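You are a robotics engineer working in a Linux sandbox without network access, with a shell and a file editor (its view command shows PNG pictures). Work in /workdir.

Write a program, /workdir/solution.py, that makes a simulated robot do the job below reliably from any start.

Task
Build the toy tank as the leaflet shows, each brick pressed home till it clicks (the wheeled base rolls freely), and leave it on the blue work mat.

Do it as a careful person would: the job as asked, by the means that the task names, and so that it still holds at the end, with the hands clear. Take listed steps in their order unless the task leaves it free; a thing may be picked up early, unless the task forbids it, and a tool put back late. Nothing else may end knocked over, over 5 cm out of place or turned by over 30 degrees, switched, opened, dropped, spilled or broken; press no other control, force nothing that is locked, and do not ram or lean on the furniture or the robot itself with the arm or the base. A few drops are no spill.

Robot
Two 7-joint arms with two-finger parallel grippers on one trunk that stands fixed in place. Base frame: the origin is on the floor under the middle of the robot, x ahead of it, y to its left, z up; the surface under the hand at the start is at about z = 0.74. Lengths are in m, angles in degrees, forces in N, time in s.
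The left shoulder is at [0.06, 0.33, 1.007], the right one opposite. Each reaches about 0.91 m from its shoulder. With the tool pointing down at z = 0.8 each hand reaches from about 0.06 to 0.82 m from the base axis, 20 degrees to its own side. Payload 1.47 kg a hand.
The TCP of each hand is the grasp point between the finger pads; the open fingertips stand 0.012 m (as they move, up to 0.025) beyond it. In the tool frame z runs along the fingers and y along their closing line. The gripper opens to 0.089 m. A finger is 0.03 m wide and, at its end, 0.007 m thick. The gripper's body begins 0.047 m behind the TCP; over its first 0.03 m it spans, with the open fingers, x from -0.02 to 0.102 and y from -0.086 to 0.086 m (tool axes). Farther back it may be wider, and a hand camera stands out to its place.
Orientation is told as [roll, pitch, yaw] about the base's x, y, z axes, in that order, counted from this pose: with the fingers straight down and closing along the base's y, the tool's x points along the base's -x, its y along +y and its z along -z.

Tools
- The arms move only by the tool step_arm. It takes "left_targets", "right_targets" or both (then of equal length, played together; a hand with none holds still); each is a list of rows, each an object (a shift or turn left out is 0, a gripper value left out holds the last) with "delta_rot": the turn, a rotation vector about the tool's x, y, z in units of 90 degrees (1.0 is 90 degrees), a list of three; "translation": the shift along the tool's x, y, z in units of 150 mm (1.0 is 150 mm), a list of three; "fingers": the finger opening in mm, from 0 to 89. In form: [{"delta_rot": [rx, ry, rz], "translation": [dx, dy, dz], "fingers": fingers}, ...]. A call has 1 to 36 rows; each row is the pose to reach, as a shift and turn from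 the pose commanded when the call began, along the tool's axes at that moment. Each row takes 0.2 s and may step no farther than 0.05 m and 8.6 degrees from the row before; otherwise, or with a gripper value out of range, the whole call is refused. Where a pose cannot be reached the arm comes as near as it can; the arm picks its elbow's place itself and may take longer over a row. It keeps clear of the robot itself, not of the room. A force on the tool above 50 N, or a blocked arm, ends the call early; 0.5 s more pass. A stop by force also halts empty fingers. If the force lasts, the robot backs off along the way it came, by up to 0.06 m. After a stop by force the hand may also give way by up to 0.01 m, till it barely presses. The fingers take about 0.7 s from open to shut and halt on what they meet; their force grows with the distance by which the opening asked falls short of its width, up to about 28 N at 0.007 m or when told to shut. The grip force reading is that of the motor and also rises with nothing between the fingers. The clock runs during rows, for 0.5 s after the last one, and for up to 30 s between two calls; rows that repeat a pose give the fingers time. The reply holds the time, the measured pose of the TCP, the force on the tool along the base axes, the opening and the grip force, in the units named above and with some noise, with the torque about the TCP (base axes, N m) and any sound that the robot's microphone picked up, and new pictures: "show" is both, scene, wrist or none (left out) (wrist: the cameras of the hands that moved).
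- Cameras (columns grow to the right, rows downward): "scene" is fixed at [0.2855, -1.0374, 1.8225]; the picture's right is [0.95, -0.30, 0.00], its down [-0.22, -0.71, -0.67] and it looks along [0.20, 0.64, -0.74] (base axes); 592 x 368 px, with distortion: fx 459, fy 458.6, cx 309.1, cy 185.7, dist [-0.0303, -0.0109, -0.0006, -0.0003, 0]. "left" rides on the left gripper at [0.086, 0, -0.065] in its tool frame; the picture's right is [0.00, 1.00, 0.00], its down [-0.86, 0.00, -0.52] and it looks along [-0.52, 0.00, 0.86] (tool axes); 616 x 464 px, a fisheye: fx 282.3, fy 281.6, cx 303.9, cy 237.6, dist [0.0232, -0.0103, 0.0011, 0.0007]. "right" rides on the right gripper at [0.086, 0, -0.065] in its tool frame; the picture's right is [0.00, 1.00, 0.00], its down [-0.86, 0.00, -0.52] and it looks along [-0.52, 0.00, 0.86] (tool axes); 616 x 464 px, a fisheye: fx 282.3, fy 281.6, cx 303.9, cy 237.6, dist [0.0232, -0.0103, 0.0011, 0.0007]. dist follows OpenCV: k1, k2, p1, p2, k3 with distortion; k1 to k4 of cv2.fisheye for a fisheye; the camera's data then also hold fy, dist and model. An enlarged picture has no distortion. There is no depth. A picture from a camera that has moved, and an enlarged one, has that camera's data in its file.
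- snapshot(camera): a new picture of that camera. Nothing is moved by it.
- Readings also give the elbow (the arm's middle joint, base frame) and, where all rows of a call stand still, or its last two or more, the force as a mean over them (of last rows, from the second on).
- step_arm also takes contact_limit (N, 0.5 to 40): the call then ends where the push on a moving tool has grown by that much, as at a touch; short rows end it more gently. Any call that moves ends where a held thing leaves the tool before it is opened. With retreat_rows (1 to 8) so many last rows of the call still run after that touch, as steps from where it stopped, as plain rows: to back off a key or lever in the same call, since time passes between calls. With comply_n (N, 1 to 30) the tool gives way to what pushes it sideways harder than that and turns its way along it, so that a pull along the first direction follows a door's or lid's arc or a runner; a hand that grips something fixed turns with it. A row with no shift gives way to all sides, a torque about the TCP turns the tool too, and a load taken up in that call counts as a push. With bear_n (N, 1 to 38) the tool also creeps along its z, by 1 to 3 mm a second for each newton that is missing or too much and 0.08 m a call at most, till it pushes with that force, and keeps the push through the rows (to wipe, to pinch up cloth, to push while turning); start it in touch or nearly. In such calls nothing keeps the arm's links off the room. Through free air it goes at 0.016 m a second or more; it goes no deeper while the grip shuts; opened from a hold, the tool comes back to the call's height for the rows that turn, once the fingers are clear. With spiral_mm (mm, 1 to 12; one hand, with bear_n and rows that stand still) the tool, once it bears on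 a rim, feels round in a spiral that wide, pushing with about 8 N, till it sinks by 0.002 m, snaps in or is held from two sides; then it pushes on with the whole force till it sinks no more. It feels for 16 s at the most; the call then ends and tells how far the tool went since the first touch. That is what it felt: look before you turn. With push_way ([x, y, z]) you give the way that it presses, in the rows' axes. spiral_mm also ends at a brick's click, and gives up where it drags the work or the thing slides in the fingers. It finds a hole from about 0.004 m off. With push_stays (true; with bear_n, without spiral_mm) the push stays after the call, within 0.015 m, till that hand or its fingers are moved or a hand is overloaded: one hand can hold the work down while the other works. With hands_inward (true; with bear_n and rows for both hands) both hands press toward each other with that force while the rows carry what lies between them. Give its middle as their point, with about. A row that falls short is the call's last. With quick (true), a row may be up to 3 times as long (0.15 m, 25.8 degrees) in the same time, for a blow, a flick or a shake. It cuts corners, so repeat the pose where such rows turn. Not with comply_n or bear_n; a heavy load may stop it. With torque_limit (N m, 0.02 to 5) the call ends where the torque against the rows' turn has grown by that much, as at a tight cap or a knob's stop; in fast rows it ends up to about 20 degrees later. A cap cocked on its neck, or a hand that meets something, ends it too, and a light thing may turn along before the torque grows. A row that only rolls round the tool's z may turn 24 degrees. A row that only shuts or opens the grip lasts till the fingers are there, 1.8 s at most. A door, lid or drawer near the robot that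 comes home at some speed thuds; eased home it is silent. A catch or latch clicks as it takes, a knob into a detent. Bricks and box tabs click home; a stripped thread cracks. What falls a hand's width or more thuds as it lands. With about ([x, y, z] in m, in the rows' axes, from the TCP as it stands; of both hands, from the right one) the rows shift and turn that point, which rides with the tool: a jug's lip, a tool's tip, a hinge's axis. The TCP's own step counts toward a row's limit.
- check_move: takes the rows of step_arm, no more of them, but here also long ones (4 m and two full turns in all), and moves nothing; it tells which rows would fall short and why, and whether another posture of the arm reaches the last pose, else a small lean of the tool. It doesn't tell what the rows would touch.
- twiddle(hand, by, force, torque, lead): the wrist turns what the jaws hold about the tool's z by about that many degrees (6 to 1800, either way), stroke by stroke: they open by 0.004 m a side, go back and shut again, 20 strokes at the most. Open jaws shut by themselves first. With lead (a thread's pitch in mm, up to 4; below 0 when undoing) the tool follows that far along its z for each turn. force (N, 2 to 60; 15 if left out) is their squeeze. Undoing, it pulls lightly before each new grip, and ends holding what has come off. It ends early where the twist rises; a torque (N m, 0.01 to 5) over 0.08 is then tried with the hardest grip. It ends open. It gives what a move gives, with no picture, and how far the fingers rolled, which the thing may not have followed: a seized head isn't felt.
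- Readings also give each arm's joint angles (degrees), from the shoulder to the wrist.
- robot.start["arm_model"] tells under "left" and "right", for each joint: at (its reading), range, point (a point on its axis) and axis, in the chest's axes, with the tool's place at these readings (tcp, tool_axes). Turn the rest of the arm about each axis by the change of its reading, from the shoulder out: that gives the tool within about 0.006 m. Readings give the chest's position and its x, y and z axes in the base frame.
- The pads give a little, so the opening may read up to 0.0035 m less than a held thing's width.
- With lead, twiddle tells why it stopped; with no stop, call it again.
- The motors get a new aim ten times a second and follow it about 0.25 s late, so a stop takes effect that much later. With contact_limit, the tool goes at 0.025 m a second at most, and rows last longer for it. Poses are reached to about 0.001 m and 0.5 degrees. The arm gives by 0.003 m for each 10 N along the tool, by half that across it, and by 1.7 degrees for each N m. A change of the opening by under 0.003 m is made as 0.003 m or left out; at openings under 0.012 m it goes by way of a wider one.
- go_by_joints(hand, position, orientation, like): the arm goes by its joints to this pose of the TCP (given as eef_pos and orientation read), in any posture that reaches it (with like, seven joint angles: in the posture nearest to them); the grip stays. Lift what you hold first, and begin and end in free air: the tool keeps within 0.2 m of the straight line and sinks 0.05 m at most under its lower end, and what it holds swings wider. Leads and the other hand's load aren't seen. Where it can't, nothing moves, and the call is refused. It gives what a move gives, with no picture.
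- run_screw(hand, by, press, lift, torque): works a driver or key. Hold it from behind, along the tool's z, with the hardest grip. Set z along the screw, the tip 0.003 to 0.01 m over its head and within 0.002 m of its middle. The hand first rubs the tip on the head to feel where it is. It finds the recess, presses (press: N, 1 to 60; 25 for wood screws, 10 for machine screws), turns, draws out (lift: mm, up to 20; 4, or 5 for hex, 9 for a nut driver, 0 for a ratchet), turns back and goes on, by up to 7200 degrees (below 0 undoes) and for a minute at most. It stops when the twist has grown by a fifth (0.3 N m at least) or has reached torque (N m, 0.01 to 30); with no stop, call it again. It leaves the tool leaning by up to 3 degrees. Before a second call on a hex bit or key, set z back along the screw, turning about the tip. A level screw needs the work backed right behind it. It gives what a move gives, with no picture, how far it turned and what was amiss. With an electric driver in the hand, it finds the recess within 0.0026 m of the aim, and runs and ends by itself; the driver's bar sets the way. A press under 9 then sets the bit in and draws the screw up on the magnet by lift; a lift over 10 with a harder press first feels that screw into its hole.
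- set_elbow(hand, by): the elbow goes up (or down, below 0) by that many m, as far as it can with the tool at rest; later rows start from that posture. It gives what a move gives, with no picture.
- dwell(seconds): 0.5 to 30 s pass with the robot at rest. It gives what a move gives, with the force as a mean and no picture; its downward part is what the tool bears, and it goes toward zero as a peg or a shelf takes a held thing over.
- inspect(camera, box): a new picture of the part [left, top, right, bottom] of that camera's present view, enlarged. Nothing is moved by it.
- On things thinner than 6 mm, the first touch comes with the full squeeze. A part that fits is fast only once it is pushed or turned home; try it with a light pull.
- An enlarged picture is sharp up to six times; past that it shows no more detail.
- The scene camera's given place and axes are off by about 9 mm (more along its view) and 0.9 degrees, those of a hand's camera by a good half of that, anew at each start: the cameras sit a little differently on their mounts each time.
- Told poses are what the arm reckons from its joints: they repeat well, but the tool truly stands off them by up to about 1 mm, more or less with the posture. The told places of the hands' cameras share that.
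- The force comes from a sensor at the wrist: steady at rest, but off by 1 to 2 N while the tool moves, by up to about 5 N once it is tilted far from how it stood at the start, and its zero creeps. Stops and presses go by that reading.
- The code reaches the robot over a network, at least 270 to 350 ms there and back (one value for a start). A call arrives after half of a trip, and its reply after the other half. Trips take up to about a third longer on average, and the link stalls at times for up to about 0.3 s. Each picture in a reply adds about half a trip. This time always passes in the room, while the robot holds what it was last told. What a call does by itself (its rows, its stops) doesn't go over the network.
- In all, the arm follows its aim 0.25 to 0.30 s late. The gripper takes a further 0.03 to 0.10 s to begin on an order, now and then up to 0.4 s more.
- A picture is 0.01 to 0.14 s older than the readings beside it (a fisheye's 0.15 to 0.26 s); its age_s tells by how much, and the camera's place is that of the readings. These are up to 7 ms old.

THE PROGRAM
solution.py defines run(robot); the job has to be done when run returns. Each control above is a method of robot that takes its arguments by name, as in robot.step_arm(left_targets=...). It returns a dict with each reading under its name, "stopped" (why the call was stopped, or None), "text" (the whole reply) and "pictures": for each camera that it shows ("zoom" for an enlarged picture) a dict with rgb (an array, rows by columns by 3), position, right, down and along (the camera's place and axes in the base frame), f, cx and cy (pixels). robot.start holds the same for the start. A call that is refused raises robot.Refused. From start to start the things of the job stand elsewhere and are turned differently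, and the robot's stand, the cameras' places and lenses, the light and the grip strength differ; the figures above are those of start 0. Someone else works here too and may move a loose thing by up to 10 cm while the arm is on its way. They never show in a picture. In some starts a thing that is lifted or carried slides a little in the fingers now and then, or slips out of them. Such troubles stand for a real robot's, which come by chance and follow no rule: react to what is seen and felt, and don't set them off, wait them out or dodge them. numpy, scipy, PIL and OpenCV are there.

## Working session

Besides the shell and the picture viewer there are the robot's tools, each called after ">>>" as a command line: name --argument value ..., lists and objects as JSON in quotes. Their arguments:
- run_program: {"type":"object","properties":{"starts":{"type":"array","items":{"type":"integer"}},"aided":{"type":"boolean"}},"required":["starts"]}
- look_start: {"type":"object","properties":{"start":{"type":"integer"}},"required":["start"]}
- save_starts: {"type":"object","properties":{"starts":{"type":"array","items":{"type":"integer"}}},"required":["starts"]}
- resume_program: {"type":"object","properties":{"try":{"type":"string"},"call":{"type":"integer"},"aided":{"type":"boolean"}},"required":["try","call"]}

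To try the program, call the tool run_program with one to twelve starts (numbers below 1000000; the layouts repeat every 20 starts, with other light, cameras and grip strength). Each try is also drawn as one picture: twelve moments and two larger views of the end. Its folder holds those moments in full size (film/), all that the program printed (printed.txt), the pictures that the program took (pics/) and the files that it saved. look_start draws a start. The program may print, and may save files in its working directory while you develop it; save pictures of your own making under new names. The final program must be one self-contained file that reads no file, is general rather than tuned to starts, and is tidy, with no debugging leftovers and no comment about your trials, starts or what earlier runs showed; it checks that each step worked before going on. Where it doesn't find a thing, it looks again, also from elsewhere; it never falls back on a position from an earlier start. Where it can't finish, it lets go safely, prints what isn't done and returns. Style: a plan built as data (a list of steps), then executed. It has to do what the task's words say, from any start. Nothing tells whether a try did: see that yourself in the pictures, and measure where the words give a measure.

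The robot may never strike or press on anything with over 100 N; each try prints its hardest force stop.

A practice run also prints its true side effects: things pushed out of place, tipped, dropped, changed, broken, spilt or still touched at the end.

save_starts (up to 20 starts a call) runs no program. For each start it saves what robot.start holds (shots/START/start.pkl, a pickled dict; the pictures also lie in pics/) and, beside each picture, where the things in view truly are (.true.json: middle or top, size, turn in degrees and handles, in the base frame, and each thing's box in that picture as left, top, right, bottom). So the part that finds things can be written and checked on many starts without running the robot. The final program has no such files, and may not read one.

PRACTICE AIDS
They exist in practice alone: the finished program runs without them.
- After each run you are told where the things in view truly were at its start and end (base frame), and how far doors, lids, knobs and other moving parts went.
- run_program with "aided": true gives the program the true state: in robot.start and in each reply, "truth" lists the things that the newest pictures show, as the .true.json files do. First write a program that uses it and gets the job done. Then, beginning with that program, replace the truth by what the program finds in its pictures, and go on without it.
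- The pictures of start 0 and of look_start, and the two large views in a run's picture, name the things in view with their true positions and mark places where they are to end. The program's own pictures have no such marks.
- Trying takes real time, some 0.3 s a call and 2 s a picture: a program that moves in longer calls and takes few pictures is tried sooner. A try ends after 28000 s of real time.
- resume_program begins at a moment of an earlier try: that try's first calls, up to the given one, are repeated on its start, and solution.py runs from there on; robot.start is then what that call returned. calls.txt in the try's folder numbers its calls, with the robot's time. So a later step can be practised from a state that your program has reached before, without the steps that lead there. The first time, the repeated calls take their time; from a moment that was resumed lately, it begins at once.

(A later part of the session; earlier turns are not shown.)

```bash
cd /workdir && cat src/50_table.py src/60_setup.py
```

```text
# ------------------------------------------------------------------------------------------ table

LEAFLET_WIDTH, LEAFLET_HEIGHT, LEAFLET_LEAN = 420.0, 270.0, 27.0
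SURVEY_HEIGHT, RELIEF_CELL = 260.0, 1.5


class Table:
    """What is known about the table and the things on it."""

    def __init__(self):
        self.height, self.white = 740.0, None
        self.low, self.high = np.full(2, np.inf), np.full(2, -np.inf)
        self.mat, self.mat_half = None, None
        self.leaflet = np.zeros((0, 3))
        self.stock = [BASE] + [step.kind for step in PLAN]      # what must be there
        self.things = []                                        # what has been found of it
        self.strange = np.zeros((0, 3))                         # points on what could not be made out
        self.dropped = {}                                       # where a kind of part left a hand
        self.site = None                                        # the finished tank, where it is to stand

    def parts(self):
        return [thing for thing in self.things if not thing.kind.is_tank]

    def tanks(self):
        return [thing for thing in self.things if thing.kind.is_tank]

    def beware(self, points):
        self.strange = np.vstack([self.strange, points])

    def lose(self, thing):
        """Forgets a thing that has gone from its place, and keeps clear of where it may be."""
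        steps = np.arange(-150, 151, 15)
        self.things.remove(thing)
        self.beware(grid(steps, steps).reshape(-1, 3) + (*thing.xy, thing.outline()[:, 2].max()))

    def inside_mat(self, points):
        """How far inside the mat's rim these points are."""
        points = np.asarray(points)[..., :2]
        return (self.mat_half - np.abs((points - self.mat[:2, 3]) @ self.mat[:2, :2])).min(-1)

    def mat_corners(self):
        """A frame at each corner of the mat, on the table, with its x and y along the rim."""
        signs = (-1, -1), (1, -1), (1, 1), (-1, 1)
        return [self.mat @ frame((*(self.mat_half * sign), -MAT_THICKNESS), 90 * i) for i, sign in enumerate(signs)]

    def ground(self, xy):
        return self.height + MAT_THICKNESS * (self.inside_mat(xy) > 0)

    def stands(self, thing):
        """Whether a thing stands upright, and on nothing but the table or the mat."""
        return tilt_of(thing.pose) < 5 and thing.pose[2, 3] < self.height + MAT_THICKNESS + 2.5

    def stands_level(self, thing):
        """Whether a thing stands all on the mat or all beside it."""
        inside = self.inside_mat(thing.feet())
        return inside.min() > -3 or inside.max() < -1.5

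    def prior(self, thing):
        return ON_TABLE if self.stands_level(thing) else ON_RIM

    def relief(self, corner, count):
        """The heights of the table and of the known things, on a square grid that begins at this corner."""
        steps = np.arange(count) * RELIEF_CELL
        heights = self.ground(grid(steps, steps) + (*corner, 0)).astype(np.float32)
        pieces = [apply(thing.pose, piece) for thing in self.things for piece in thing.shape.pieces]
        for piece in sorted(pieces, key=lambda piece: piece[:, 2].max()):
            cells = ((piece[:, :2] - corner) / RELIEF_CELL).round().astype(np.int32)
            cv2.fillConvexPoly(heights, cv2.convexHull(cells[:, ::-1].copy()), piece[:, 2].max())
        return heights

    def strange_spots(self):
        """The middles of the patches that could not be made out, the biggest first."""
        points, spots = self.strange[:, :2], []
        while len(points):
            crowds = cKDTree(points).query_ball_point(points, 50, return_length=True)
            near = norm(points - points[crowds.argmax()], axis=1) < 70
            spots.append(points[near].mean(0))
            points = points[~near]
        return spots

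    def obstacles(self, without=None):
        """Points on all that a hand must keep clear of; the table's two ends count as walls."""
        walls = grid(np.arange(0, 1200, 20), (self.low[1] - 5, self.high[1] + 5)).reshape(-1, 3) + (0, 0, 1500)
        outlines = [thing.outline() for thing in self.things if thing is not without]
        return np.vstack([walls, self.leaflet, self.strange, *outlines])

    def note_extent(self, overview):
        if overview.top.any():
            low, high = np.percentile(overview.points[overview.top][:, :2], (0.1, 99.9), axis=0)
            self.low, self.high = np.minimum(self.low, low), np.maximum(self.high, high)

    def note_mat(self, overview):
        """Tells whether the whole mat is in this overview."""
        points = overview.points[overview.mat][:, :2].astype(np.float32)
        if len(points) * overview.CELL ** 2 < 6000:
            return False
        middle, size, turn = cv2.minAreaRect(points)
        self.mat, self.mat_half = frame((*middle, self.height + MAT_THICKNESS), turn), np.array(size) / 2 + 2
        return bool(overview.seen[cv2.dilate(overview.mat.astype(np.uint8), disc(9)) > 0].all())

    def note_leaflet(self, overview):
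        """Finds the leaflet by the long dark line along its foot, behind the mat."""
        light = np.log(overview.colours.mean(2)).astype(np.float32)
        depths, sides = np.arange(95, 330, 1.5), np.arange(-420, 420, 3.0)
        best, foot = 0.45, None
        for turn in np.arange(-30, 30.1, 0.5):
            place = frame(self.mat[:3, 3], turn)
            band = sample(light, overview.cells(apply(place, grid(depths, sides))))
            dark = np.clip((np.minimum(band[:-8], band[8:]) - band[4:-4]) / 0.08, 0, 1)
            along = cv2.blur(dark, (int(LEAFLET_WIDTH / 3), 1), borderType=cv2.BORDER_CONSTANT)
            merit = along - depths[4:-4, None] / 2000
            row, column = np.unravel_index(merit.argmax(), merit.shape)
            if merit[row, column] > best:
                best, foot = merit[row, column], place @ frame((depths[row + 4] - 7, sides[column], 0))
        if foot is None:
            return False
        face = grid(np.arange(0, LEAFLET_HEIGHT + 1, 15), np.linspace(-0.53, 0.53, 30) * LEAFLET_WIDTH).reshape(-1, 3)
        self.leaflet = apply(foot, np.c_[face[:, 0] * np.tan(np.radians(LEAFLET_LEAN)), face[:, 1], face[:, 0]])
        dbg_log('leaflet', foot[:2, 3] - self.mat[:2, 3], yaw_of(foot), best)  # DBG
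        return True

    def neighbours(self, xy, without=None):
        """The things that may hide a part at this place, as blockers."""
        return [(thing.pose, thing.shape) for thing in self.things
                if thing is not without and norm(thing.xy - xy) < 170]

    def blobs(self, overview):
        """The patches of an overview that nothing known accounts for, biggest first."""
        known = np.zeros(overview.seen.shape, np.uint8)
        for points in [thing.outline() for thing in self.things] + [self.leaflet]:
            known |= overview.shadow(points)
        rest = overview.covered & (overview.inside > 0) & (cv2.dilate(overview.hull().astype(np.uint8), disc(7)) > 0)
        rest = cv2.morphologyEx((rest & (cv2.dilate(known, disc(7)) == 0)).astype(np.uint8), cv2.MORPH_OPEN, disc(9))
        _, labels, stats, _ = cv2.connectedComponentsWithStats(rest)
        return [labels == i for i in np.argsort(-stats[:, 4]) if i and stats[i, 4] * overview.CELL ** 2 > 170]

    def forget_doubtful(self, overview):
        """Forgets parts where the table shows bare, and those that something unknown lies right against."""
        self.things = [thing for thing in self.things
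                       if overview.read(overview.bare, apply(thing.pose, thing.kind.footprint)).mean() < 0.45]
        for blob in filter(overview.solid, self.blobs(overview)):
            near = cv2.dilate(blob.astype(np.uint8), disc(11))
            self.things = [thing for thing in self.things
                          if not ((overview.shadow(thing.outline()) & near).any() and overview.shows_whole(thing))]
        if len(self.strange):
            self.strange = self.strange[overview.read(overview.inside, self.strange) < 5]

    def look_over(self, arm):
        """Takes stock of what the hand's camera shows from here."""
        overview = arm.overview(self.height)
        if overview.white is None:
            return
        self.white = overview.white
        self.note_extent(overview)
        self.forget_doubtful(overview)
        for blob in self.blobs(overview):
            if overview.inside[blob].max() > 35:
                middle, radius = cv2.minEnclosingCircle(overview.points[blob][:, :2].astype(np.float32))
                self.explain(arm.closeup((*middle, self.height), min(radius + 12, 130)), overview, blob)
        for blob in filter(overview.solid, self.blobs(overview)):
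            self.beware(overview.points[blob][::7] + (0, 0, DECK_HEIGHT))
        dbg_overview(overview, self)  # DBG

    def explain(self, view, overview, blob):
        """Notes the parts that make up a blob, one after the other."""
        patches = [blob]
        while patches:
            xy = overview.points[patches[0]][:, :2].mean(0)
            thing = identify(self.stock, view, overview, patches[0], self.ground, self.neighbours(xy))
            dbg_found(view, thing)  # DBG
            if thing and overview.shows_whole(thing) and all(norm(thing.xy - other.xy) > 10 for other in self.things):
                self.things.append(thing)
                patches = [patch for patch in self.blobs(overview) if (patch & np.any(patches, 0)).any()]
            else:
                patches.pop(0)


# ------------------------------------------------------------------------------------------ robot

# The hand's twist on the forearm, its height, and its shift along and across the fingers.
CALIBRATION_VIEWS = ((270, 260, 0, 0), (270, 100, 0, 70), (270, 100, 0, -70), (180, 100, 40, 0),
                     (180, 100, -40, 0), (90, 100, 0, 60), (90, 100, 0, -60), (90, 260, 0, 0))


class Worker:
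    """The two arms at the table: looking round, and moving loose parts."""

    def __init__(self, robot):
        self.link = Link(robot)
        self.left, self.right = Arm(self.link, 'left'), Arm(self.link, 'right')
        self.table = Table()
        self.out = {self.left, self.right}

    def park(self, arm):
        """Takes a hand to its own side, high and out of the other's way."""
        if arm in self.out:
            y = np.clip(arm.shoulder[1] * 1.65, self.table.low[1] + 180, self.table.high[1] - 180)
            xy = arm.shoulder[0] + 260, y
            goal = frame((*xy, self.table.height + SURVEY_HEIGHT), arm.azimuth(xy) + 180)
            arm.travel(goal, self.table.obstacles(), self.table.height)
            arm.parked = self.link.reply
            self.out.remove(arm)

    def go(self, arm, goal, fingers=None):
        """Takes a hand to a pose over the table, once the other is out of the way."""
        self.park(self.left if arm is self.right else self.right)
        self.out.add(arm)
        arm.travel(goal, self.table.obstacles(), self.table.height, fingers)

    def hover(self, arm, xy, yaw, height=SURVEY_HEIGHT, pitch=0):
        """Holds the hand high over a place, or as near to it as is easy."""
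        y = np.clip(xy[1], self.table.low[1] + 150, self.table.high[1] - 150)
        hand = frame((xy[0], y, self.table.height + height), yaw, pitch)
        while arm.stretch(hand) > arm.upper + arm.fore - 45:
            hand = shifted(hand, 0.03 * (arm.shoulder[:2] - hand[:2, 3]))
        twist = arm.posture(hand)[1]
        hand = frame(hand[:3, 3], yaw + np.clip(twist, 30, 330) - twist, pitch)
        self.go(arm, hand, None if arm.load else WIDEST)

    def get_bearings(self):
        """Finds the table, the mat and the leaflet, and how the cameras sit on the hands."""
        for arm in (self.left, self.right):
            self.link.call('set_elbow', hand=arm.side, by=0.3)
            overview = arm.overview(self.table.height)
            self.table.note_extent(overview)
            self.table.note_mat(overview)
        self.feel_table(self.find_mat())
        self.calibrate(self.right)
        self.find_mat()
        self.calibrate(self.left)

    def find_mat(self):
        """Looks from one place after another until the whole mat and the leaflet's foot are in view."""
        table = self.table
        for dx, dy in ((0, 0), (0, 0), (-40, 40), (30, -40), (-70, -80), (60, 80)):
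            x, y = (self.right.shoulder[0] + EASY_REACH, 0) if table.mat is None else table.mat[:2, 3]
            self.hover(self.right, (x - 70 + dx, y + dy), 0, SURVEY_HEIGHT + 60, -12)
            overview = self.right.overview(table.height)
            table.note_extent(overview)
            if table.note_mat(overview) and table.note_leaflet(overview):
                dbg_overview(overview, table)  # DBG
                return overview
        raise Trouble('the mat and the leaflet were not found')

    def feel_table(self, overview):
        """Learns the table's height by touching a bare spot of the mat."""
        arm = self.right
        room = cv2.distanceTransform(overview.mat.astype(np.uint8), cv2.DIST_L2, 5)
        merit = np.minimum(room, 40) - 0.05 * arm.distance(overview.points)
        x, y, _ = overview.points[np.unravel_index(merit.argmax(), merit.shape)]
        self.go(arm, frame((x, y, self.table.height + 70), arm.azimuth((x, y)) - 90), 20)
        arm.touch((70, 4))
        arm.move(raised(arm.aim, 5))
        if not arm.touch((9, 1.2)):
            raise Trouble('the mat was not felt')
        self.table.height = arm.pose[2, 3] - finger_depth(arm.opening) - MAT_THICKNESS
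        arm.move(raised(arm.aim, 50))
        dbg_log('table', self.table.height, self.table.low, self.table.high)  # DBG

    def stations(self, arm):
        """Places and headings from which a hand's camera covers its side of the table."""
        x, y = self.table.mat[:2, 3]
        if arm is self.right:
            return [((x - 20, y + dy), -90) for dy in (10, -240, -470)]
        return [((x - 20, y + dy), 90) for dy in (290, 510)]

    def calibrate(self, arm):
        """Finds how the camera sits on the hand, by looking at a corner of the mat from several sides."""
        table = self.table
        views = []
        for corner in sorted(table.mat_corners(), key=lambda corner: arm.distance(corner[:2, 3]))[:2]:
            xy = apply(corner, (25, 25, 0))[:2]
            for twist, height, ahead, aside in CALIBRATION_VIEWS:
                hand = frame((*xy, table.height + height), arm.azimuth(xy) + twist) @ frame((ahead, aside, 0))
                if arm.reaches(hand) and clearance(hand, WIDEST, table.obstacles()) > 15:
                    self.go(arm, hand, WIDEST)
                    views.append(arm.wide_view())
            mount, share = fit_mount(views, corner)
            dbg_log('mount', arm.side, len(views), params(inv(CAMERA) @ mount), share)  # DBG
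            if share > GOOD_FIT and len(views) >= len(CALIBRATION_VIEWS) - 2:
                arm.mount = mount
                return
        raise Trouble(f'the {arm.side} camera could not be calibrated')

    def survey(self, shift=(0, 0)):
        """Takes stock of the whole table."""
        for arm in (self.left, self.right):
            for xy, yaw in self.stations(arm):
                self.hover(arm, np.add(xy, shift), yaw)
                self.table.look_over(arm)

    def look_from(self, xy, height, turn=0):
        """Holds the nearer hand over a place, and returns it."""
        arm = self.left if xy[1] > self.table.mat[1, 3] + 170 and xy[1] > 0 else self.right
        self.hover(arm, xy, (90 + turn) * (1 if arm is self.left else -1), height)
        return arm

    def look_at(self, xy, height=SURVEY_HEIGHT):
        """Takes stock of one place."""
        self.table.look_over(self.look_from(xy, height))

    def look_at_strange(self):
        """Looks from nearby at what could not be made out."""
        visited = []
        for _ in range(5):
            spots = [spot for spot in self.table.strange_spots() if all(norm(spot - old) > 60 for old in visited)]
            if not spots:
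                break
            visited.append(spots[0])
            self.look_at(spots[0], 190)


def fit_mount(views, corner):
    """The camera's pose on the hand that agrees best with these views of a corner of the mat."""
    def poses(hand, x):
        return hand @ CAMERA @ nudge(x[:6]), corner @ frame((*x[6:8], 0), x[8])

    sights = [(view, MatCorner(), (), partial(poses, view.hand)) for view in views]
    x, share = adjust(sights, (5, 5, 8, 0.6, 0.6, 0.6, 10, 10, 2), (20, 12, 6, 3, 2, 1.5, 1.5))
    dbg_log('corner', corner[:3, 3], x[6:])  # DBG
    return CAMERA @ nudge(x[:6]), share
```

```bash
cd /workdir && cat src/70_handling.py src/20_plan.py
```

```text
# --------------------------------------------------------------------------------------- handling

LOOK_HEIGHT, CARRY_HEIGHT = 55.0, 30.0
PITCHES = 0, 12, -12, 24, -24, 36
BASE_GRIP_OFFSET, BASE_GRIP_HEIGHT = 24.0, 27.0


@dataclass(frozen=True)
class Grip:
    """How the fingers hold a part; across, offset and tips are as in a Step."""
    kind: Kind
    across: str
    offset: float
    tips: float
    turn: int = 0           # the hand may be turned half round
    pitch: int = 0          # the hand leans about its closing line, to reach farther
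    skew: int = 0           # the fingers come at an angle, and turn the part as they shut

    @property
    def width(self):
        return 2 * self.kind.half[int(self.across == 'y')]

    @property
    def span(self):
        """The opening at which the fingers meet the part."""
        return (self.width + 40 * abs(np.sin(np.radians(self.skew)))) / np.cos(np.radians(self.skew))

    @property
    def awkwardness(self):
        return abs(self.pitch) + 2 * abs(self.skew)

    def hand(self, shut=True):
        """The hand's pose in the part's frame."""
        x, y, yaw = (self.offset, 0, 0) if self.across == 'y' else (0, self.offset, 90)
        corner = FINGER_HALF_WIDTH * abs(np.sin(np.radians(self.pitch)))
        tips = frame((x, y, self.tips + corner), yaw + self.turn + (0 if shut else self.skew), self.pitch)
        return tips @ frame((0, 0, finger_depth(self.width)))


def any_grips(kind):
    """All the grips by which a part can be moved about."""
    if kind is BASE:
        return [Grip(kind, 'y', side * BASE_GRIP_OFFSET, BASE_GRIP_HEIGHT, 0, pitch)
                for side in (-1, 1) for pitch in (0, 8, -8)]
    grips = []
    for across, width, length in (('x', *kind.half), ('y', *kind.half[::-1])):
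        if width < 35 and (across == 'y' or not kind.sloped):
            offsets = (0, length - 16, 16 - length) if length > 20 else (0, 7, -7)
            skews = (0, 18, -18, 36, -36) if length > width else (0,)
            grips += [Grip(kind, across, offset, 1.2 if kind.height == LEVEL else 5.0, turn, pitch, skew)
                      for offset, turn, pitch, skew in product(offsets, range(0, kind.period, 180), PITCHES, skews)]
    return grips


@dataclass
class Grasp:
    """A grip on a part where it lies."""
    grip: Grip
    pose: np.ndarray        # the part's pose; of a symmetric part, the one that the grip is meant for
    opening: float
    merit: float

    @property
    def hand(self):
        return self.pose @ self.grip.hand(shut=False)


def best_grasp(arm, thing, grips, points):
    """Of the least awkward ways to take a thing, the one that leaves the fingers most room; or None."""
    points = points[norm(points[:, :2] - thing.xy, axis=1) < 330]
    poses = [thing.pose @ frame(yaw=turn) for turn in range(0, 360, thing.kind.period)]
    best = None
    for grip in sorted(grips, key=lambda grip: grip.awkwardness):
        if best and grip.awkwardness > best.grip.awkwardness:
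            break
        for pose, hand in zip(poses, poses @ grip.hand(shut=False)):
            if arm.reaches(hand) and arm.reaches(raised(hand, LOOK_HEIGHT)):
                for slack in (16, 12, 8):
                    gap = clearance(raised(hand, -min(grip.tips, 6)), grip.span + slack, points)
                    merit = min(gap, slack / 2) - abs(arm.posture(hand)[1] - 180) / 150 - abs(grip.offset) / 20
                    if gap > 2 and (best is None or merit > best.merit):
                        best = Grasp(grip, pose, grip.span + slack, merit)
                    if gap > slack / 2:
                        break
    return best


class Mover(Worker):
    """Takes loose parts up and sets them down."""

    def grasp_for(self, arm, thing, grips):
        return best_grasp(arm, thing, grips, self.table.obstacles(thing))

    def look_closely(self, arm, thing, grasp):
        """Makes sure of a part's kind and place from just above it."""
        kind, table = thing.kind, self.table
        view = arm.closeup(raised(thing.pose, kind.height / 2)[:3, 3], norm(kind.half) + 22)
        blockers = table.neighbours(thing.xy, thing)
        pose, share = view.locate(grasp.pose, kind.shape, 5, (-3, 0, 3), table.prior(thing), blockers)
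        dbg_log('  close look', kind.name, params(inv(grasp.pose) @ pose), share)  # DBG
        dbg_draw(view, [(pose, kind.shape)], 'pick')  # DBG
        if share < (FAIR_FIT if kind.peg else GOOD_FIT):
            table.things.remove(thing)
            raise Trouble(f'the {kind.name} is not where it was', thing.xy)
        grasp.pose = frame((*pose[:2, 3], table.ground(pose[:2, 3])), yaw_of(grasp.pose if kind.peg else pose))
        thing.pose = grasp.pose

    def pick(self, arm, thing, grasp):
        """Takes a part up. The fingertips feel for the table first, so that they grip at the right height."""
        grip, table = grasp.grip, self.table
        self.go(arm, raised(grasp.hand, LOOK_HEIGHT), grasp.opening)
        self.look_closely(arm, thing, grasp)
        hand = grasp.hand
        arm.move(raised(hand, LOOK_HEIGHT), raised(hand, thing.kind.height - grip.tips + 12))
        drop = arm.aim[2, 3] - hand[2, 3]
        table.things.remove(thing)
        if thing.kind is BASE:
            blocked = arm.touch((drop, 2)) and arm.pose[2, 3] > hand[2, 3] + 1.5
        else:
            spare = grip.tips + (finger_depth(grip.width) - finger_depth(arm.opening)) * hand[2, 2]
            met = arm.touch((drop + spare - 3, 4), (drop + spare + 7, 1.2))
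            error = arm.pose[2, 3] + spare - hand[2, 3]
            dbg_log('  table touch', met, error, arm.force)  # DBG
            blocked = not met or abs(error) > 3.2
            if error > 1 and -60 < table.inside_mat(thing.xy) < 0:
                error -= MAT_THICKNESS
            hand = raised(hand, error)
        if blocked:
            raise Trouble(f'the fingers did not get down beside the {thing.kind.name}', thing.xy)
        arm.move(hand)
        self.take_hold(arm, thing.kind, hand, grip.hand(), grip.width)
        arm.move(raised(hand, CARRY_HEIGHT))

    def take_hold(self, arm, kind, hand, hold, width):
        """Shuts the fingers on a part. The hand should be at the pose hand, which is hold in the part's frame."""
        opening = arm.opening
        arm.grip(0)
        dbg_log('  gripped', arm.opening, width, arm.link.reply[arm.side + '_grip_force'], params(inv(hand) @ arm.pose))  # DBG
        if not -4.5 < arm.opening - width < 2:
            arm.grip(opening)
            raise Trouble(f'the {kind.name} was not gripped', hand[:2, 3])
        DBG['gripped'] = arm.link.reply['time'], arm.pose[:3, 3]  # DBG
        arm.load = Thing(kind, shifted(inv(hold), (inv(arm.pose) @ hand)[:3, 3] * (1, 0, 1)))

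    def put_down(self, arm, pose):
        """Sets the held part down at this pose. Returns it as it stands."""
        load, width = arm.load, arm.opening
        hand = pose @ inv(load.pose)
        self.go(arm, raised(hand, CARRY_HEIGHT))
        if not arm.touch((CARRY_HEIGHT - 4, 4), (CARRY_HEIGHT + 5, 1.2)) or arm.pose[2, 3] > hand[2, 3] + 14:
            raise Trouble(f'the {load.kind.name} did not come down on the table', pose[:2, 3])
        stands = arm.pose @ load.pose
        arm.aim = arm.pose
        arm.load = None
        arm.grip(width + 12)
        arm.move(raised(hand, LOOK_HEIGHT))
        return Thing(load.kind, frame((*stands[:2, 3], pose[2, 3]), yaw_of(stands)))

    def free_spot(self, arm, start, load, opening, suits, rest=np.eye(4)):
        """A clear place that suits, at which a hand that holds this load can set it down in its resting pose."""
        table, right, kind = self.table, self.right, load.kind
        if lowest(rest @ inv(load.pose), opening) < -6:
            raise Trouble(f'the {kind.name} cannot be set down as it is held')
        points = np.vstack([table.obstacles(), table.site.outline()])
        nearest, tall = cKDTree(points[:, :2]), cKDTree(points[points[:, 2] > table.height + 150, :2])
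        spots = grid(np.arange(table.low[0] + 30, table.mat[0, 3] + 200, 14),
                     np.arange(table.low[1] + 130, table.high[1] - 130, 14)).reshape(-1, 3)
        spots = spots[(np.minimum(arm.distance(spots), right.distance(spots)) > 230) & (arm.distance(spots) < 700)]
        far = np.maximum(arm.distance(spots), right.distance(spots))
        way = norm(spots[:, :2] - table.site.xy, axis=1) + norm(spots[:, :2] - start[:2, 3], axis=1)
        options = []
        for turn in range(-180, 180, 30):
            yaw = yaw_of(start @ load.pose @ inv(rest)) + turn
            feet = spots[:, None] + apply(frame(yaw=yaw) @ rest, kind.footprint + kind.middle)
            room, inside = nearest.query(feet[..., :2], distance_upper_bound=50)[0].min(1), table.inside_mat(feet)
            level = (inside > 7).all(1) | (inside < -9).all(1)
            fine = (room > 16) & level & (feet[..., 0].min(1) > table.low[0] + 30)
            cost = 0.2 * way + 0.1 * abs(turn) - 5 * np.minimum(room, 50) + np.maximum(far - 620, 0)
            options += [(cost[i], *spots[i, :2], yaw) for i in np.flatnonzero(fine)]
        poses = (frame((x, y, table.ground((x, y))), yaw) @ rest for _, x, y, yaw in sorted(options))
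        for pose in islice((pose for pose in poses if arm.reaches(pose @ inv(load.pose))), 3000):
            hand = pose @ inv(load.pose)
            wrist, twist, _ = arm.posture(hand)
            if (arm.reaches(raised(hand, LOOK_HEIGHT)) and abs(twist - 180) < 155 and tall.query(wrist[:2])[0] > 120
                    and clearance(hand, opening + 12, points) > 6 and suits(pose)):
                return pose
        raise Trouble(f'there is no free place for the {kind.name}')

    def set_aside(self, arm, suits=lambda pose: True):
        self.table.things.append(self.put_down(arm, self.free_spot(arm, arm.aim, arm.load, arm.opening, suits)))

    def shift(self, thing, then):
        """Takes a part to where the right hand can get one of these grips on it; or clears the way to it."""
        def suits(pose):
            points = np.vstack([self.table.obstacles(), self.table.site.outline()])
            later = best_grasp(self.right, Thing(thing.kind, pose), then, points)
            return later and later.merit > 2.5

        grips = any_grips(thing.kind)
        arms = sorted((self.left, self.right), key=lambda arm: arm.distance(thing.xy))
        for arm in arms:
            grasp = self.grasp_for(arm, thing, grips)
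            if grasp:
                dbg_log('shift', arm.side, thing.kind.name, thing.xy, grasp.grip.across, grasp.grip.offset, grasp.grip.pitch)  # DBG
                self.pick(arm, thing, grasp)
                self.set_aside(arm, suits)
                return
        others = [other for other in self.table.parts() if other is not thing and norm(other.xy - thing.xy) < 130]
        for other in sorted(others, key=lambda other: norm(other.xy - thing.xy)):
            if any(self.grasp_for(arm, other, any_grips(other.kind)) for arm in arms):
                return self.shift(other, any_grips(other.kind))
        self.table.things.remove(thing)
        raise Trouble(f'the {thing.kind.name} cannot be gripped where it lies', thing.xy)


# ------------------------------------------------------------------------------------------- plan

BASE = Kind('wheeled base', 'dark', wheeled_base, 8, 4, 5)
BLACK_PLATE = Kind('black 2x6 plate', 'dark', brick, 2, 6, 1)
GREEN_BRICK = Kind('green 2x6 brick', 'green', brick, 6, 2, 3)
GREEN_SLOPE = Kind('green slope', 'green', sloped_brick, 2, 4, 3)
YELLOW_PEG = Kind('yellow round brick', 'yellow', round_brick, 1, 1, 3)
GREY_PEG = Kind('grey round brick', 'grey', round_brick, 1, 1, 3)
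BLACK_PEG = Kind('black round brick', 'black', round_brick, 1, 1, 3)
BEIGE_PLATE = Kind('beige 2x4 plate', 'beige', brick, 2, 4, 1)
LIME_SLOPE = Kind('light green slope', 'lime', sloped_brick, 2, 4, 3)
LIME_BRICK = Kind('light green 2x4 brick', 'lime', brick, 2, 4, 3)
BARREL = Kind('dark grey 1x8 brick', 'dark', brick, 8, 1, 3)
BROWN_DRUM = Kind('brown round brick', 'brown', round_brick, 2, 2, 3)
LIME_BAR = Kind('light green 1x3 brick', 'lime', brick, 3, 1, 3)
GREEN_PLATE = Kind('green 2x3 plate', 'green', brick, 3, 2, 1)
BEIGE_DISC = Kind('beige round plate', 'beige', round_brick, 2, 2, 1)


@dataclass(frozen=True)
class Step:
    panel: int                  # the leaflet's picture
    kind: Kind
    at: tuple                   # the part's middle, in studs from the tank's rear right corner
    level: int                  # plate heights over the deck
    studs: int                  # how many studs it goes onto
    across: str                 # the tank's axis along which the fingers close
    offset: float = 0.0         # the fingers' middle from the part's, along the other axis
    tips: float = 5.5           # the fingertips' height over the part's underside
    side: tuple = (0, 0)        # the free side to come from, where the part goes against another
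    ledge: bool = False         # whether the part behind it offers a rim, one plate high, to get caught on

    @property
    def slot(self):
        """The part's pose in the tank's frame."""
        return frame(((self.at[0] - 4) * PITCH, (self.at[1] - 3) * PITCH, DECK_HEIGHT + self.level * LEVEL))

    @property
    def rests(self):
        """The heights at which the part may rest while it is not lined up."""
        return (STUD_HEIGHT, LEVEL) if self.ledge else (STUD_HEIGHT,)

    @property
    def force(self):
        """A push that is enough to send the part home."""
        return 5.0 + 3.0 * self.studs


PLAN = [
    Step(2, BLACK_PLATE, (4, 3), 0, 8, 'x', tips=2.5),
    Step(2, BLACK_PLATE, (1, 3), 0, 8, 'x', tips=2.5),
    Step(2, BLACK_PLATE, (7, 3), 0, 8, 'x', tips=2.5),
    Step(3, GREEN_BRICK, (3, 1), 1, 8, 'y', offset=-6),
    Step(3, GREEN_BRICK, (3, 5), 1, 8, 'y', offset=-6),
    Step(4, GREEN_SLOPE, (7, 3), 1, 8, 'y', offset=2.5, side=(1, 0)),
    Step(4, YELLOW_PEG, (7.5, 0.5), 1, 1, 'x', offset=-10, side=(0, -1)),
    Step(4, YELLOW_PEG, (7.5, 5.5), 1, 1, 'x', offset=10, side=(0, 1)),
    Step(5, GREY_PEG, (6.5, 2.5), 4, 1, 'x'),
    Step(5, BEIGE_PLATE, (1, 3), 4, 4, 'x', tips=1.0),
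    Step(6, LIME_SLOPE, (5, 3), 4, 4, 'y', offset=-4, side=(-1, 0)),
    Step(6, LIME_BRICK, (3, 3), 4, 4, 'y', side=(-1, 0), ledge=True),
    Step(7, BROWN_DRUM, (1, 3), 5, 4, 'y', offset=-3, side=(-1, 0)),
    Step(7, BARREL, (6, 2.5), 7, 4, 'y', offset=-28, ledge=True),
    Step(8, BLACK_PEG, (2.5, 1.5), 7, 1, 'x', offset=-10, side=(0, -1)),
    Step(8, LIME_BAR, (3.5, 3.5), 7, 3, 'x', offset=10, tips=12.0, side=(0, 1)),
    Step(9, GREEN_PLATE, (3.5, 3), 10, 6, 'y', offset=7, tips=1.0),
    Step(9, BLACK_PEG, (2.5, 1.5), 10, 1, 'x', offset=-10, side=(0, -1)),
    Step(10, BEIGE_DISC, (4, 3), 11, 4, 'y', offset=3, tips=1.0),
]


def tank_after(steps):
    """The tank as it stands after these steps."""
    tank = copy(BASE)
    tank.name, tank.colour, tank.model, tank.period, tank.is_tank = 'tank', None, None, 360, True
    for step in steps:
        tank.shape = tank.shape.joined(step.kind.shape, step.slot)
    return tank


class Trouble(Exception):
    """A step didn't work; it is tried again after a fresh look at the place, if one is given."""

    def __init__(self, what, place=None):
        super().__init__(what)
        self.place = place


class Missing(Trouble):
    """A thing was looked for everywhere, in vain."""


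@dataclass(eq=False)
class Thing:
    """A part or the tank, and where it is."""
    kind: Kind
    pose: np.ndarray

    @property
    def shape(self):
        return self.kind.shape

    @property
    def xy(self):
        return self.pose[:2, 3]

    def outline(self):
        return apply(self.pose, self.shape.outline())

    def feet(self):
        points = self.shape.outline()
        return apply(self.pose, points[points[:, 2] < 0.5])
```

```bash
cd /workdir && cat src/80_build.py
```

```text
# --------------------------------------------------------------------------------------- building

SIGHT_HEIGHT = 31.0
ON_WHEELS = (9, 9, 0.25, 0.02, 0.02, 3)
PEG_PUSHES, PUSHES = (4, 9), (4, 12, 20, 26, 32, 38)
TRIES = 8


class Builder(Finder):
    """Sets the base on the mat and presses the parts onto it."""

    def __init__(self, robot):
        super().__init__(robot)
        self.tank = None
        self.done = []              # the steps whose parts have clicked home
        self.placed = None          # the step whose part is on its studs, but not yet known to be home
        self.clicks_before = 0      # how many clicks had been heard before that part went on

    def take_stock(self):
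        self.survey()
        self.look_at_strange()

    def choose_site(self):
        """A place on the mat where the tank's wheels roll across the right arm's reach."""
        table, arm = self.table, self.right
        parts = [cKDTree(thing.outline()[:, :2]) for thing in table.things if thing.kind is not BASE]
        body = grid(np.linspace(-72, 72, 10), np.linspace(-48, 48, 7)).reshape(-1, 3)
        best = None
        for x, y, _ in grid(np.arange(-60, 31, 10), np.arange(-60, 61, 10)).reshape(-1, 3) + table.mat[:3, 3]:
            for side in (-90, 90):
                pose = frame((x, y, table.height + MAT_THICKNESS), arm.azimuth((x, y)) + side)
                points = apply(pose, body)
                hands = [pose @ frame((along, 0, 55), yaw) for along in (-56, 56) for yaw in (0, -side + 180, 180)]
                margin = table.inside_mat(points).min()
                if margin > 8 and all(clearance(hand, WIDEST, table.leaflet) > 12 for hand in hands):
                    gaps = np.array([part.query(points[:, :2])[0].min() for part in parts])
                    crowding = 100 * (gaps < 15).sum() + 20 * (gaps < 60).sum()
                    cost = crowding + 0.5 * abs(arm.distance((x, y)) - EASY_REACH) - min(margin, 18)
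                    if best is None or cost < best[0]:
                        best = cost, pose
        if best is None:
            raise Trouble('there is no room on the mat')
        table.site = Thing(tank_after(PLAN), best[1])
        dbg_log('site', table.site.xy - table.mat[:2, 3], yaw_of(best[1]), self.right.distance(table.site.xy), best[0])  # DBG

    def in_the_way(self):
        """The loose parts that lie on the site, or that the tank would shut in."""
        table = self.table
        outline = table.site.outline()
        site = cKDTree(outline[:, :2])
        found = []
        for thing in table.parts():
            gap = site.query(thing.outline()[:, :2])[0].min()
            if thing.kind is not BASE and (gap < 15 or gap < 110 and not any(
                    best_grasp(arm, thing, any_grips(thing.kind), outline) for arm in (self.right, self.left))):
                found.append(thing)
        return found

    def grips_for(self, step):
        """The step's grips with which the right hand reaches the part's place on the tank."""
        slot = (self.tank or self.table.site).pose @ step.slot
        grips = [Grip(step.kind, step.across, step.offset, step.tips, turn) for turn in (0, 180)]
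        grips = [grip for grip in grips if abs(self.right.posture(slot @ grip.hand())[1] - 180) < 140
                 and clearance(slot @ grip.hand(), grip.width + 10, self.table.leaflet) > 0]
        if not grips:
            raise Trouble(f'the hand does not reach the place of the {step.kind.name}')
        return grips

    def clear_site(self):
        for _ in range(8):
            for thing in self.in_the_way()[:1]:
                self.shift(thing, self.grips_for(next(step for step in PLAN if step.kind is thing.kind)))

    def set_base(self):
        """Makes room on the mat, and sets the wheeled base there."""
        table, arm = self.table, self.right
        self.choose_site()
        self.clear_site()
        self.fetch(any_grips(BASE))
        poses = [table.site.pose, table.site.pose @ frame(yaw=180)]
        pose = min(poses, key=lambda pose: abs(arm.posture(pose @ inv(arm.load.pose))[1] - arm.posture(arm.aim)[1]))
        self.tank = Thing(tank_after([]), self.put_down(arm, pose).pose @ inv(pose) @ table.site.pose)
        table.things.append(self.tank)
        table.stock[0] = self.tank.kind

    def view_of(self, step):
        """A picture of the tank, with the step's place on it in the middle."""
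        middle = 0.6 * step.slot[:3, 3] + (0, 0, 0.4 * DECK_HEIGHT + 10)
        return self.right.closeup(apply(self.tank.pose, middle), 80)

    def sight(self, step):
        """Finds the tank, and the part in the hand, in one picture."""
        load, hand = self.right.load, self.right.pose
        view = self.view_of(step)
        self.find_load(view)
        self.find_tank(view, [(hand @ load.pose, load.shape)])
        dbg_draw(view, [(hand @ load.pose, load.shape), (self.tank.pose, self.tank.shape)], 'sight')  # DBG

    def find_load(self, view):
        """Finds the part in the fingers: where it was before or, if it has slid, higher or lower and leaning."""
        load, hand = self.right.load, view.hand
        blockers = [(self.tank.pose, self.tank.shape)]
        twist = 0.02 if load.kind.peg else 3 if load.kind.round else 0.5

        def fit(pitch, sideways, slides, prior):
            shifts = np.array(list(product(np.arange(-sideways, sideways + 0.1, 0.75), [0], slides)))
            leaning = hand @ about(load.pose, (0, 0, 0, 0, pitch, 0))
            start = inv(hand) @ view.search([leaning], load.shape, shifts @ hand[:3, :3].T, blockers)
            x, share = adjust([(view, load.shape, blockers, lambda x: (view.camera, hand @ about(start, x)))], prior)
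            return share, about(start, x)

        unmoved = fit(0, 4.5, [0], (3, 1, 0.25, 0.3, 1.5, twist))
        sideways, prior = (0, 0.3) if load.kind.round else (3, 2)
        slid = max((fit(pitch, sideways, range(-11, 7), (prior, 1, 3, 0.3, 3, twist)) for pitch in range(-9, 10, 3)),
                   key=lambda result: result[0])
        for share, pose in (unmoved, slid): dbg_log('  load', pose[:3, 3] - load.pose[:3, 3], params(pose @ inv(load.pose))[3:], share)  # DBG
        lead = -0.08 if abs(unmoved[1][0, 3] - load.pose[0, 3]) > 1.8 else 0.2 if load.kind.peg else 0.08
        share, pose = slid if slid[0] > unmoved[0] + lead else unmoved
        if share < FAIR_FIT:
            raise Trouble(f'the {load.kind.name} sits askew in the fingers')
        load.pose = pose

    def find_tank(self, view, blockers=()):
        """Finds the tank, which may have rolled some way."""
        tank = self.tank
        blockers = [*blockers, *self.table.neighbours(tank.xy, tank)]
        shifts = grid(np.arange(-40, 40.1, 1), np.arange(-5, 5.1, 1)).reshape(-1, 3) @ tank.pose[:3, :3].T
        poses = [tank.pose @ frame(yaw=turn) for turn in (0, -1.5, 1.5, -3, 3)]
        pose = view.search(poses, tank.shape, shifts, blockers)
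        level = self.table.stands_level(tank)
        pose, share = view.refine(pose, tank.shape, ON_WHEELS if level else ON_RIM, blockers)
        dbg_log('  tank', params(inv(tank.pose) @ pose), share)  # DBG
        if share < 0.5:
            self.table.lose(tank)
            raise Trouble('the tank is not where it was', tank.xy)
        tank.pose = frame((*pose[:2, 3], self.table.ground(pose[:2, 3])), yaw_of(pose)) if level else pose

    def hand_at(self, step, shift):
        """The hand's pose that holds the part at this shift from its place on the tank."""
        return self.tank.pose @ step.slot @ frame(shift) @ inv(self.right.load.pose)

    def miss(self, step):
        """Where the held part is, from its place on the tank."""
        return params(inv(self.tank.pose @ step.slot) @ self.right.pose @ self.right.load.pose)

    def line_up(self, step, dodge):
        """Lowers the part to just over its studs, and tells whether the way was free."""
        arm, top = self.right, max(step.rests)
        lead = 0.25 * step.ledge, 0.35 * arm.inward() @ self.tank.pose[:3, 1]
        aim = (inv(self.tank.pose) @ arm.aim)[:2, :2] @ dodge + lead
        aside = np.add(aim, np.multiply(step.side, 1.5))
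        for height in (22, 14, top + 3):
            if not arm.grope(self.hand_at(step, (*aside, height))):
                dbg_log('  early touch', self.miss(step))  # DBG
                return False
            dbg_log('    lower', self.miss(step), arm.force)  # DBG
        arm.grope(self.hand_at(step, (*aim, top + 2)))
        dbg_log('    lined', self.miss(step), arm.force)  # DBG
        return True

    def seat(self, step):
        """Presses the held part onto its studs, and tells whether it went onto them."""
        arm, clicks = self.right, self.right.clicks
        across = self.tank.pose[:3, 1] * np.sign(arm.inward() @ self.tank.pose[:3, 1])
        presses = (TOUCH_FORCE, None), (TOUCH_FORCE, 2.4 * across), (0.7 * step.force, None), (step.force, None)
        heights = []
        for force, sway in presses:
            arm.bear(force, sway)
            heights.append(self.miss(step)[2])
            dbg_log('    bear', force, self.miss(step), arm.force @ self.tank.pose[:3, :3], arm.clicks - clicks)  # DBG
            if arm.clicks > clicks or heights[-1] < -3:
                break
        arm.ease()
        dbg_log('  eased', self.miss(step), arm.force @ self.tank.pose[:3, :3])  # DBG
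        if arm.clicks > clicks:
            return True
        if heights[0] - heights[-1] < 0.4 + 0.03 * step.force:
            if self.holds_fast(step):
                return True
            felt = min((rest - 0.1 - 0.012 * step.force - heights[-1] for rest in step.rests), key=abs)
            arm.load.pose = raised(arm.load.pose, felt)
            return False
        self.sight(step)
        dbg_log('  seen', self.miss(step))  # DBG
        return self.miss(step)[2] < 3.2 and norm(self.miss(step)[:2]) < 1.8 or self.holds_fast(step)

    def holds_fast(self, step):
        """Tries the held part with a light pull. If the tank comes up with it, that is set down again."""
        arm, tank, down = self.right, self.tank, self.right.aim
        arm.move(raised(down, 6), step=2)
        view = self.view_of(step)
        blockers = [(arm.pose @ arm.load.pose, arm.load.shape)]
        shifts = np.array(list(product(np.arange(-4, 4.1), np.arange(-4, 4.1), range(7)))) @ tank.pose[:3, :3].T
        pose = view.search([tank.pose @ frame(pitch=pitch) for pitch in (0, -2, 2)], tank.shape, shifts, blockers)
        pose, share = view.refine(pose, tank.shape, (9, 9, 5, 2, 3, 3), blockers)
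        rise = (pose @ step.slot - tank.pose @ step.slot)[2, 3]
        dbg_log('  pull', rise, params(inv(tank.pose) @ pose), share)  # DBG
        if rise < 2.7 and share > FAIR_FIT:
            return False
        arm.move(down, step=2)
        return True

    def insert(self, step):
        """Puts the held part on its studs and lets go."""
        arm = self.right
        above = (*np.multiply(step.side, 3), SIGHT_HEIGHT)
        self.go(arm, self.hand_at(step, above))
        dbg_checkpoint(self, PLAN.index(step), 'h%02d' % PLAN.index(step))  # DBG
        for dodge in (0, 0), (0, 0), (0.6, 0), (-0.6, 0), (0, 0.5), (0, -0.5):
            self.sight(step)
            self.clicks_before = arm.clicks
            if self.line_up(step, dodge):
                self.placed = step
                if self.seat(step):
                    arm.load = None
                    if not step.kind.peg:
                        self.roll_back()
                    arm.grip(arm.opening + 9)
                    arm.move(raised(arm.aim, 32))
                    return
                self.placed = None
            arm.move(raised(arm.aim, 6), self.hand_at(step, above))
        raise Trouble(f'the {step.kind.name} did not find its studs')

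    def roll_back(self):
        """Rolls the tank, by the part just put on, back to its site if it has strayed and the way is free."""
        arm, tank = self.right, self.tank
        ahead = tank.pose[:2, 0]
        way = ahead * ((self.table.site.xy - tank.xy) @ ahead)
        others = cKDTree(self.table.obstacles(tank)[:, :2])
        gap = min(others.query(tank.outline()[:, :2] + share * way)[0].min() for share in (0.3, 0.6, 1))
        if norm(way) > 8 and gap > 4:
            dbg_log('  roll back', way)  # DBG
            arm.move(shifted(arm.aim, way), step=4)
            tank.pose = shifted(tank.pose, way)

    def gap(self, step):
        """How far the part on the tank stands above its place."""
        tank, shape = self.tank, step.kind.shape
        view = self.right.closeup((tank.pose @ step.slot)[:3, 3], 80)
        self.find_tank(view, [(tank.pose @ step.slot, shape)])
        slot, blockers = tank.pose @ step.slot, [(tank.pose, tank.shape)]
        pose = view.search([slot], shape, np.outer(np.arange(-1, 6, 0.5), (0, 0, 1)), blockers)
        pose, share = view.refine(pose, shape, (0.02, 0.02, 3, 1, 1, 0.02), blockers)
        dbg_log('  check', params(inv(slot) @ pose), share)  # DBG
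        dbg_draw(view, [(pose, shape), (tank.pose, tank.shape)], 'check')  # DBG
        if share < FAIR_FIT:
            self.give_up_on(step, 'is not in its place')
        return pose[2, 3] - slot[2, 3]

    def give_up_on(self, step, why):
        """Counts a part that was put on the tank as dropped there."""
        self.placed = None
        place = self.table.dropped[step.kind] = (self.tank.pose @ step.slot)[:2, 3]
        raise Trouble(f'the {step.kind.name} {why}', place)

    def push_home(self, step, share):
        """Presses on the part's studs with the shut fingers, that share of the way from its middle to an end."""
        arm, tank, kind = self.right, self.tank, step.kind
        top = tank.pose @ step.slot @ frame((0, 0, kind.height + STUD_HEIGHT + finger_depth(0)))
        x = -PITCH / 2 if kind.sloped else -np.clip(step.slot[0, 3] / 40, -1.2, 1.2) * (kind.half[0] > 10)
        y = step.offset if kind.peg else 0
        spot = np.array([x, y, 0.0])
        spot[kind.half.argmax()] += share * (min(kind.half.max(), 32) - 8)
        hand = frame(apply(top, spot), yaw_of(arm.aim))
        arm.move(raised(hand, 12), fingers=0)
        arm.grip(0)
        arm.move(raised(hand, 6))
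        clicks = arm.clicks
        for force in PEG_PUSHES if kind.peg else PUSHES:
            arm.bear(force)
            dbg_log('    push', force, params(inv(hand) @ arm.pose), arm.force @ tank.pose[:3, :3], arm.clicks - clicks)  # DBG
            if arm.clicks > clicks:
                break
        arm.ease()
        arm.move(raised(arm.aim, 8), step=2)
        arm.move(raised(hand, 30), fingers=50)

    def add(self, step):
        """Fetches a part and presses it home."""
        arm, table = self.right, self.table
        dbg_log('STEP', PLAN.index(step), step.kind.name)  # DBG
        self.tank = self.find(self.tank.kind)
        if self.placed:
            hand = self.tank.pose @ step.slot @ self.grips_for(step)[0].hand()
            self.go(arm, raised(hand, step.kind.height + 30), 50)
        else:
            if not arm.load:
                self.bring_back()
                self.fetch(self.grips_for(step))
                self.tank = self.find(self.tank.kind)
            self.insert(step)
        for share in (0, 0.6, -0.6, 0, None):
            if self.gap(step) < 1.6 and arm.clicks > self.clicks_before:
                break
            if share is None:
                self.give_up_on(step, 'did not click home')
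            self.push_home(step, share)
        self.placed, self.clicks_before = None, arm.clicks
        self.done.append(step)
        table.stock.remove(step.kind)
        table.stock[0] = self.tank.kind = tank_after(self.done)

    def on_mat(self):
        return self.table.inside_mat(self.tank.feet()).min() > 0

    def reach_down(self, kind, pose, hold, width):
        """Takes hold of the tank, or of a part on it, which is at this pose in the tank's frame."""
        arm, tank = self.right, self.tank
        self.go(arm, raised(tank.pose @ pose @ hold, LOOK_HEIGHT), width + 9)
        self.find_tank(arm.closeup(apply(tank.pose, (0, 0, 50)), 90))
        hand = tank.pose @ pose @ hold
        arm.move(raised(hand, 30))
        if not arm.grope(hand) and arm.pose[2, 3] > hand[2, 3] + 2.5:
            raise Trouble(f'the fingers did not get down beside the {kind.name}', tank.xy)
        self.take_hold(arm, kind, hand, hold, width)

    def bring_back(self):
        """Carries the tank back to its site if it has been moved, and there is something to hold it by."""
        arm, table, site = self.right, self.table, self.table.site
        off = params(inv(self.tank.pose) @ site.pose)
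        if self.on_mat() and abs(off[1]) < 30 and abs(wrap(off[5], 180)) < 20:
            return
        if abs(off[5]) > 90:
            site.pose = site.pose @ frame(yaw=180)
        self.clear_site()
        tank = self.tank = self.find(self.tank.kind)
        holds = [(grip.hand(), grip.width) for grip in any_grips(BASE)]
        for step, turn in product(reversed(self.done), (0, 180)):
            if not step.kind.peg:
                grip = Grip(step.kind, step.across, step.offset, step.tips + 1, turn)
                holds.append((step.slot @ grip.hand(), grip.width))
        for hold, width in holds:
            hands = tank.pose @ hold, site.pose @ hold
            if (all(map(arm.reaches, hands)) and clearance(hands[0], width + 9, table.obstacles()) > 0.9
                    and clearance(hands[1], width + 9, table.obstacles(tank)) > 3):
                dbg_log('bring back', off, params(hold), width)  # DBG
                self.reach_down(tank.kind, frame(), hold, width)
                table.things.remove(tank)
                arm.move(raised(arm.aim, CARRY_HEIGHT))
                self.tank = self.put_down(arm, site.pose)
                table.things.append(self.tank)
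                return

    def finish(self):
        """Makes sure that the tank stands on the mat, and takes the hand away."""
        self.look_at(self.tank.xy)
        self.tank = self.find(self.tank.kind)
        if not self.on_mat():
            self.bring_back()
            raise Trouble('the tank was not on the mat')
        self.park(self.right)

    def free_hand(self, arm):
        """Lifts a hand clear, and sets down what it holds. A part that is on its studs is left there."""
        table = self.table
        arm.ease()
        if arm.load and arm.opening < 8:
            dbg_log('LOST', arm.load.kind.name, arm.pose[:3, 3], 'after', arm.link.reply['time'] - DBG['gripped'][0], arm.pose[:3, 3] - DBG['gripped'][1], 'to tank', self.tank and norm(self.tank.xy - arm.pose[:2, 3]))  # DBG
            table.dropped[arm.load.kind], arm.load = arm.pose[:2, 3], None
        if arm.load and self.placed:
            arm.load = None
            arm.grip(arm.opening + 9)
        arm.move(raised(arm.aim, np.clip(table.height + 150 - arm.aim[2, 3], 0, 55)))
        if arm.load:
            self.set_aside(arm)

    def let_go(self, arm):
        """Frees a hand. If its part cannot be carried off, that is lowered and let go where it is."""
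        for _ in range(3):
            with suppress(Trouble):
                self.free_hand(arm)
                if arm.failed_trips < 2:
                    return
        if arm.load:
            arm.touch((arm.aim[2, 3] - self.table.height, 4))
            self.table.dropped[arm.load.kind], arm.load = arm.pose[:2, 3], None
            arm.grip(arm.opening + 12)
            self.free_hand(arm)
        else:
            arm.unwind()

    def regrip(self, thing):
        """Tells whether a dropped part lies at its place. If so it is taken up again, or left where it sticks."""
        arm, kind = self.right, thing.kind
        if self.tank is None or [step.kind for step in PLAN[len(self.done):][:1]] != [kind]:
            return False
        step, self.tank = PLAN[len(self.done)], self.find(self.tank.kind)
        off = inv(self.tank.pose @ step.slot) @ thing.pose
        twist = 0 if kind.peg else wrap(yaw_of(off), kind.period)
        if norm(off[:2, 3]) > 3 or off[2, 3] > 8 or tilt_of(off) > 6 or abs(twist) > 5:
            return False
        dbg_log('regrip', params(off))  # DBG
        grip = self.grips_for(step)[0]
        self.table.things = [other for other in self.table.things if other is not thing]
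        self.reach_down(kind, step.slot @ frame(off[:3, 3], twist), grip.hand(), grip.width)
        del self.table.dropped[kind]
        self.placed = step
        if self.holds_fast(step):
            self.free_hand(arm)
        else:
            self.placed = None
            arm.move(raised(arm.aim, SIGHT_HEIGHT - 10))
        return True

    def recover(self, trouble):
        """Frees the hands after a trouble, looks at where it happened, and gathers what was dropped."""
        for arm in list(self.out):
            self.let_go(arm)
        for place in [place for place in (trouble.place, *self.table.dropped.values()) if place is not None]:
            self.look_at(place)
        for kind in list(self.table.dropped):
            if not self.regrip(self.find(kind)):
                self.standing(kind)

    def attempt(self, job):
        """Does a job, and tries again after each trouble. Returns the last trouble if it is not done."""
        trouble = None
        for _ in range(TRIES):
            try:
                if trouble:
                    self.recover(trouble)
                job()
                return None
            except Trouble as new:
                if isinstance(trouble, Missing) and isinstance(new, Missing):
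                    break
                trouble = new
            except (ValueError, IndexError, cv2.error) as error:
                dbg_log('ERROR', __import__('traceback').format_exc())  # DBG
                trouble = Trouble(f'a picture could not be made out ({error})')
            dbg_log('TROUBLE', trouble)  # DBG
        return trouble


def run(robot):
    builder = Builder(robot)
    jobs = [('find the table, the mat and the leaflet', builder.get_bearings),
            ('find the parts', builder.take_stock),
            ('set the wheeled base on the mat', builder.set_base),
            *[(f'press on a {step.kind.name} (picture {step.panel})', partial(builder.add, step)) for step in PLAN],
            ('leave the tank on the mat', builder.finish)]
    for number, (_, job) in enumerate(jobs):
        dbg_checkpoint(builder, number - 3) if number > 1 else None  # DBG
        trouble = builder.attempt(job)
        if trouble:
            for arm in list(builder.out):
                with suppress(Trouble):
                    builder.let_go(arm)
                    builder.park(arm)
            print(f'Stopped, because {trouble}. Not done:', *[what for what, _ in jobs[number:]], sep='\n  ')
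            dbg_log('GAVE UP', trouble)  # DBG
            return
    print(f'The tank stands on the mat, and all {len(PLAN)} parts clicked home.')
```

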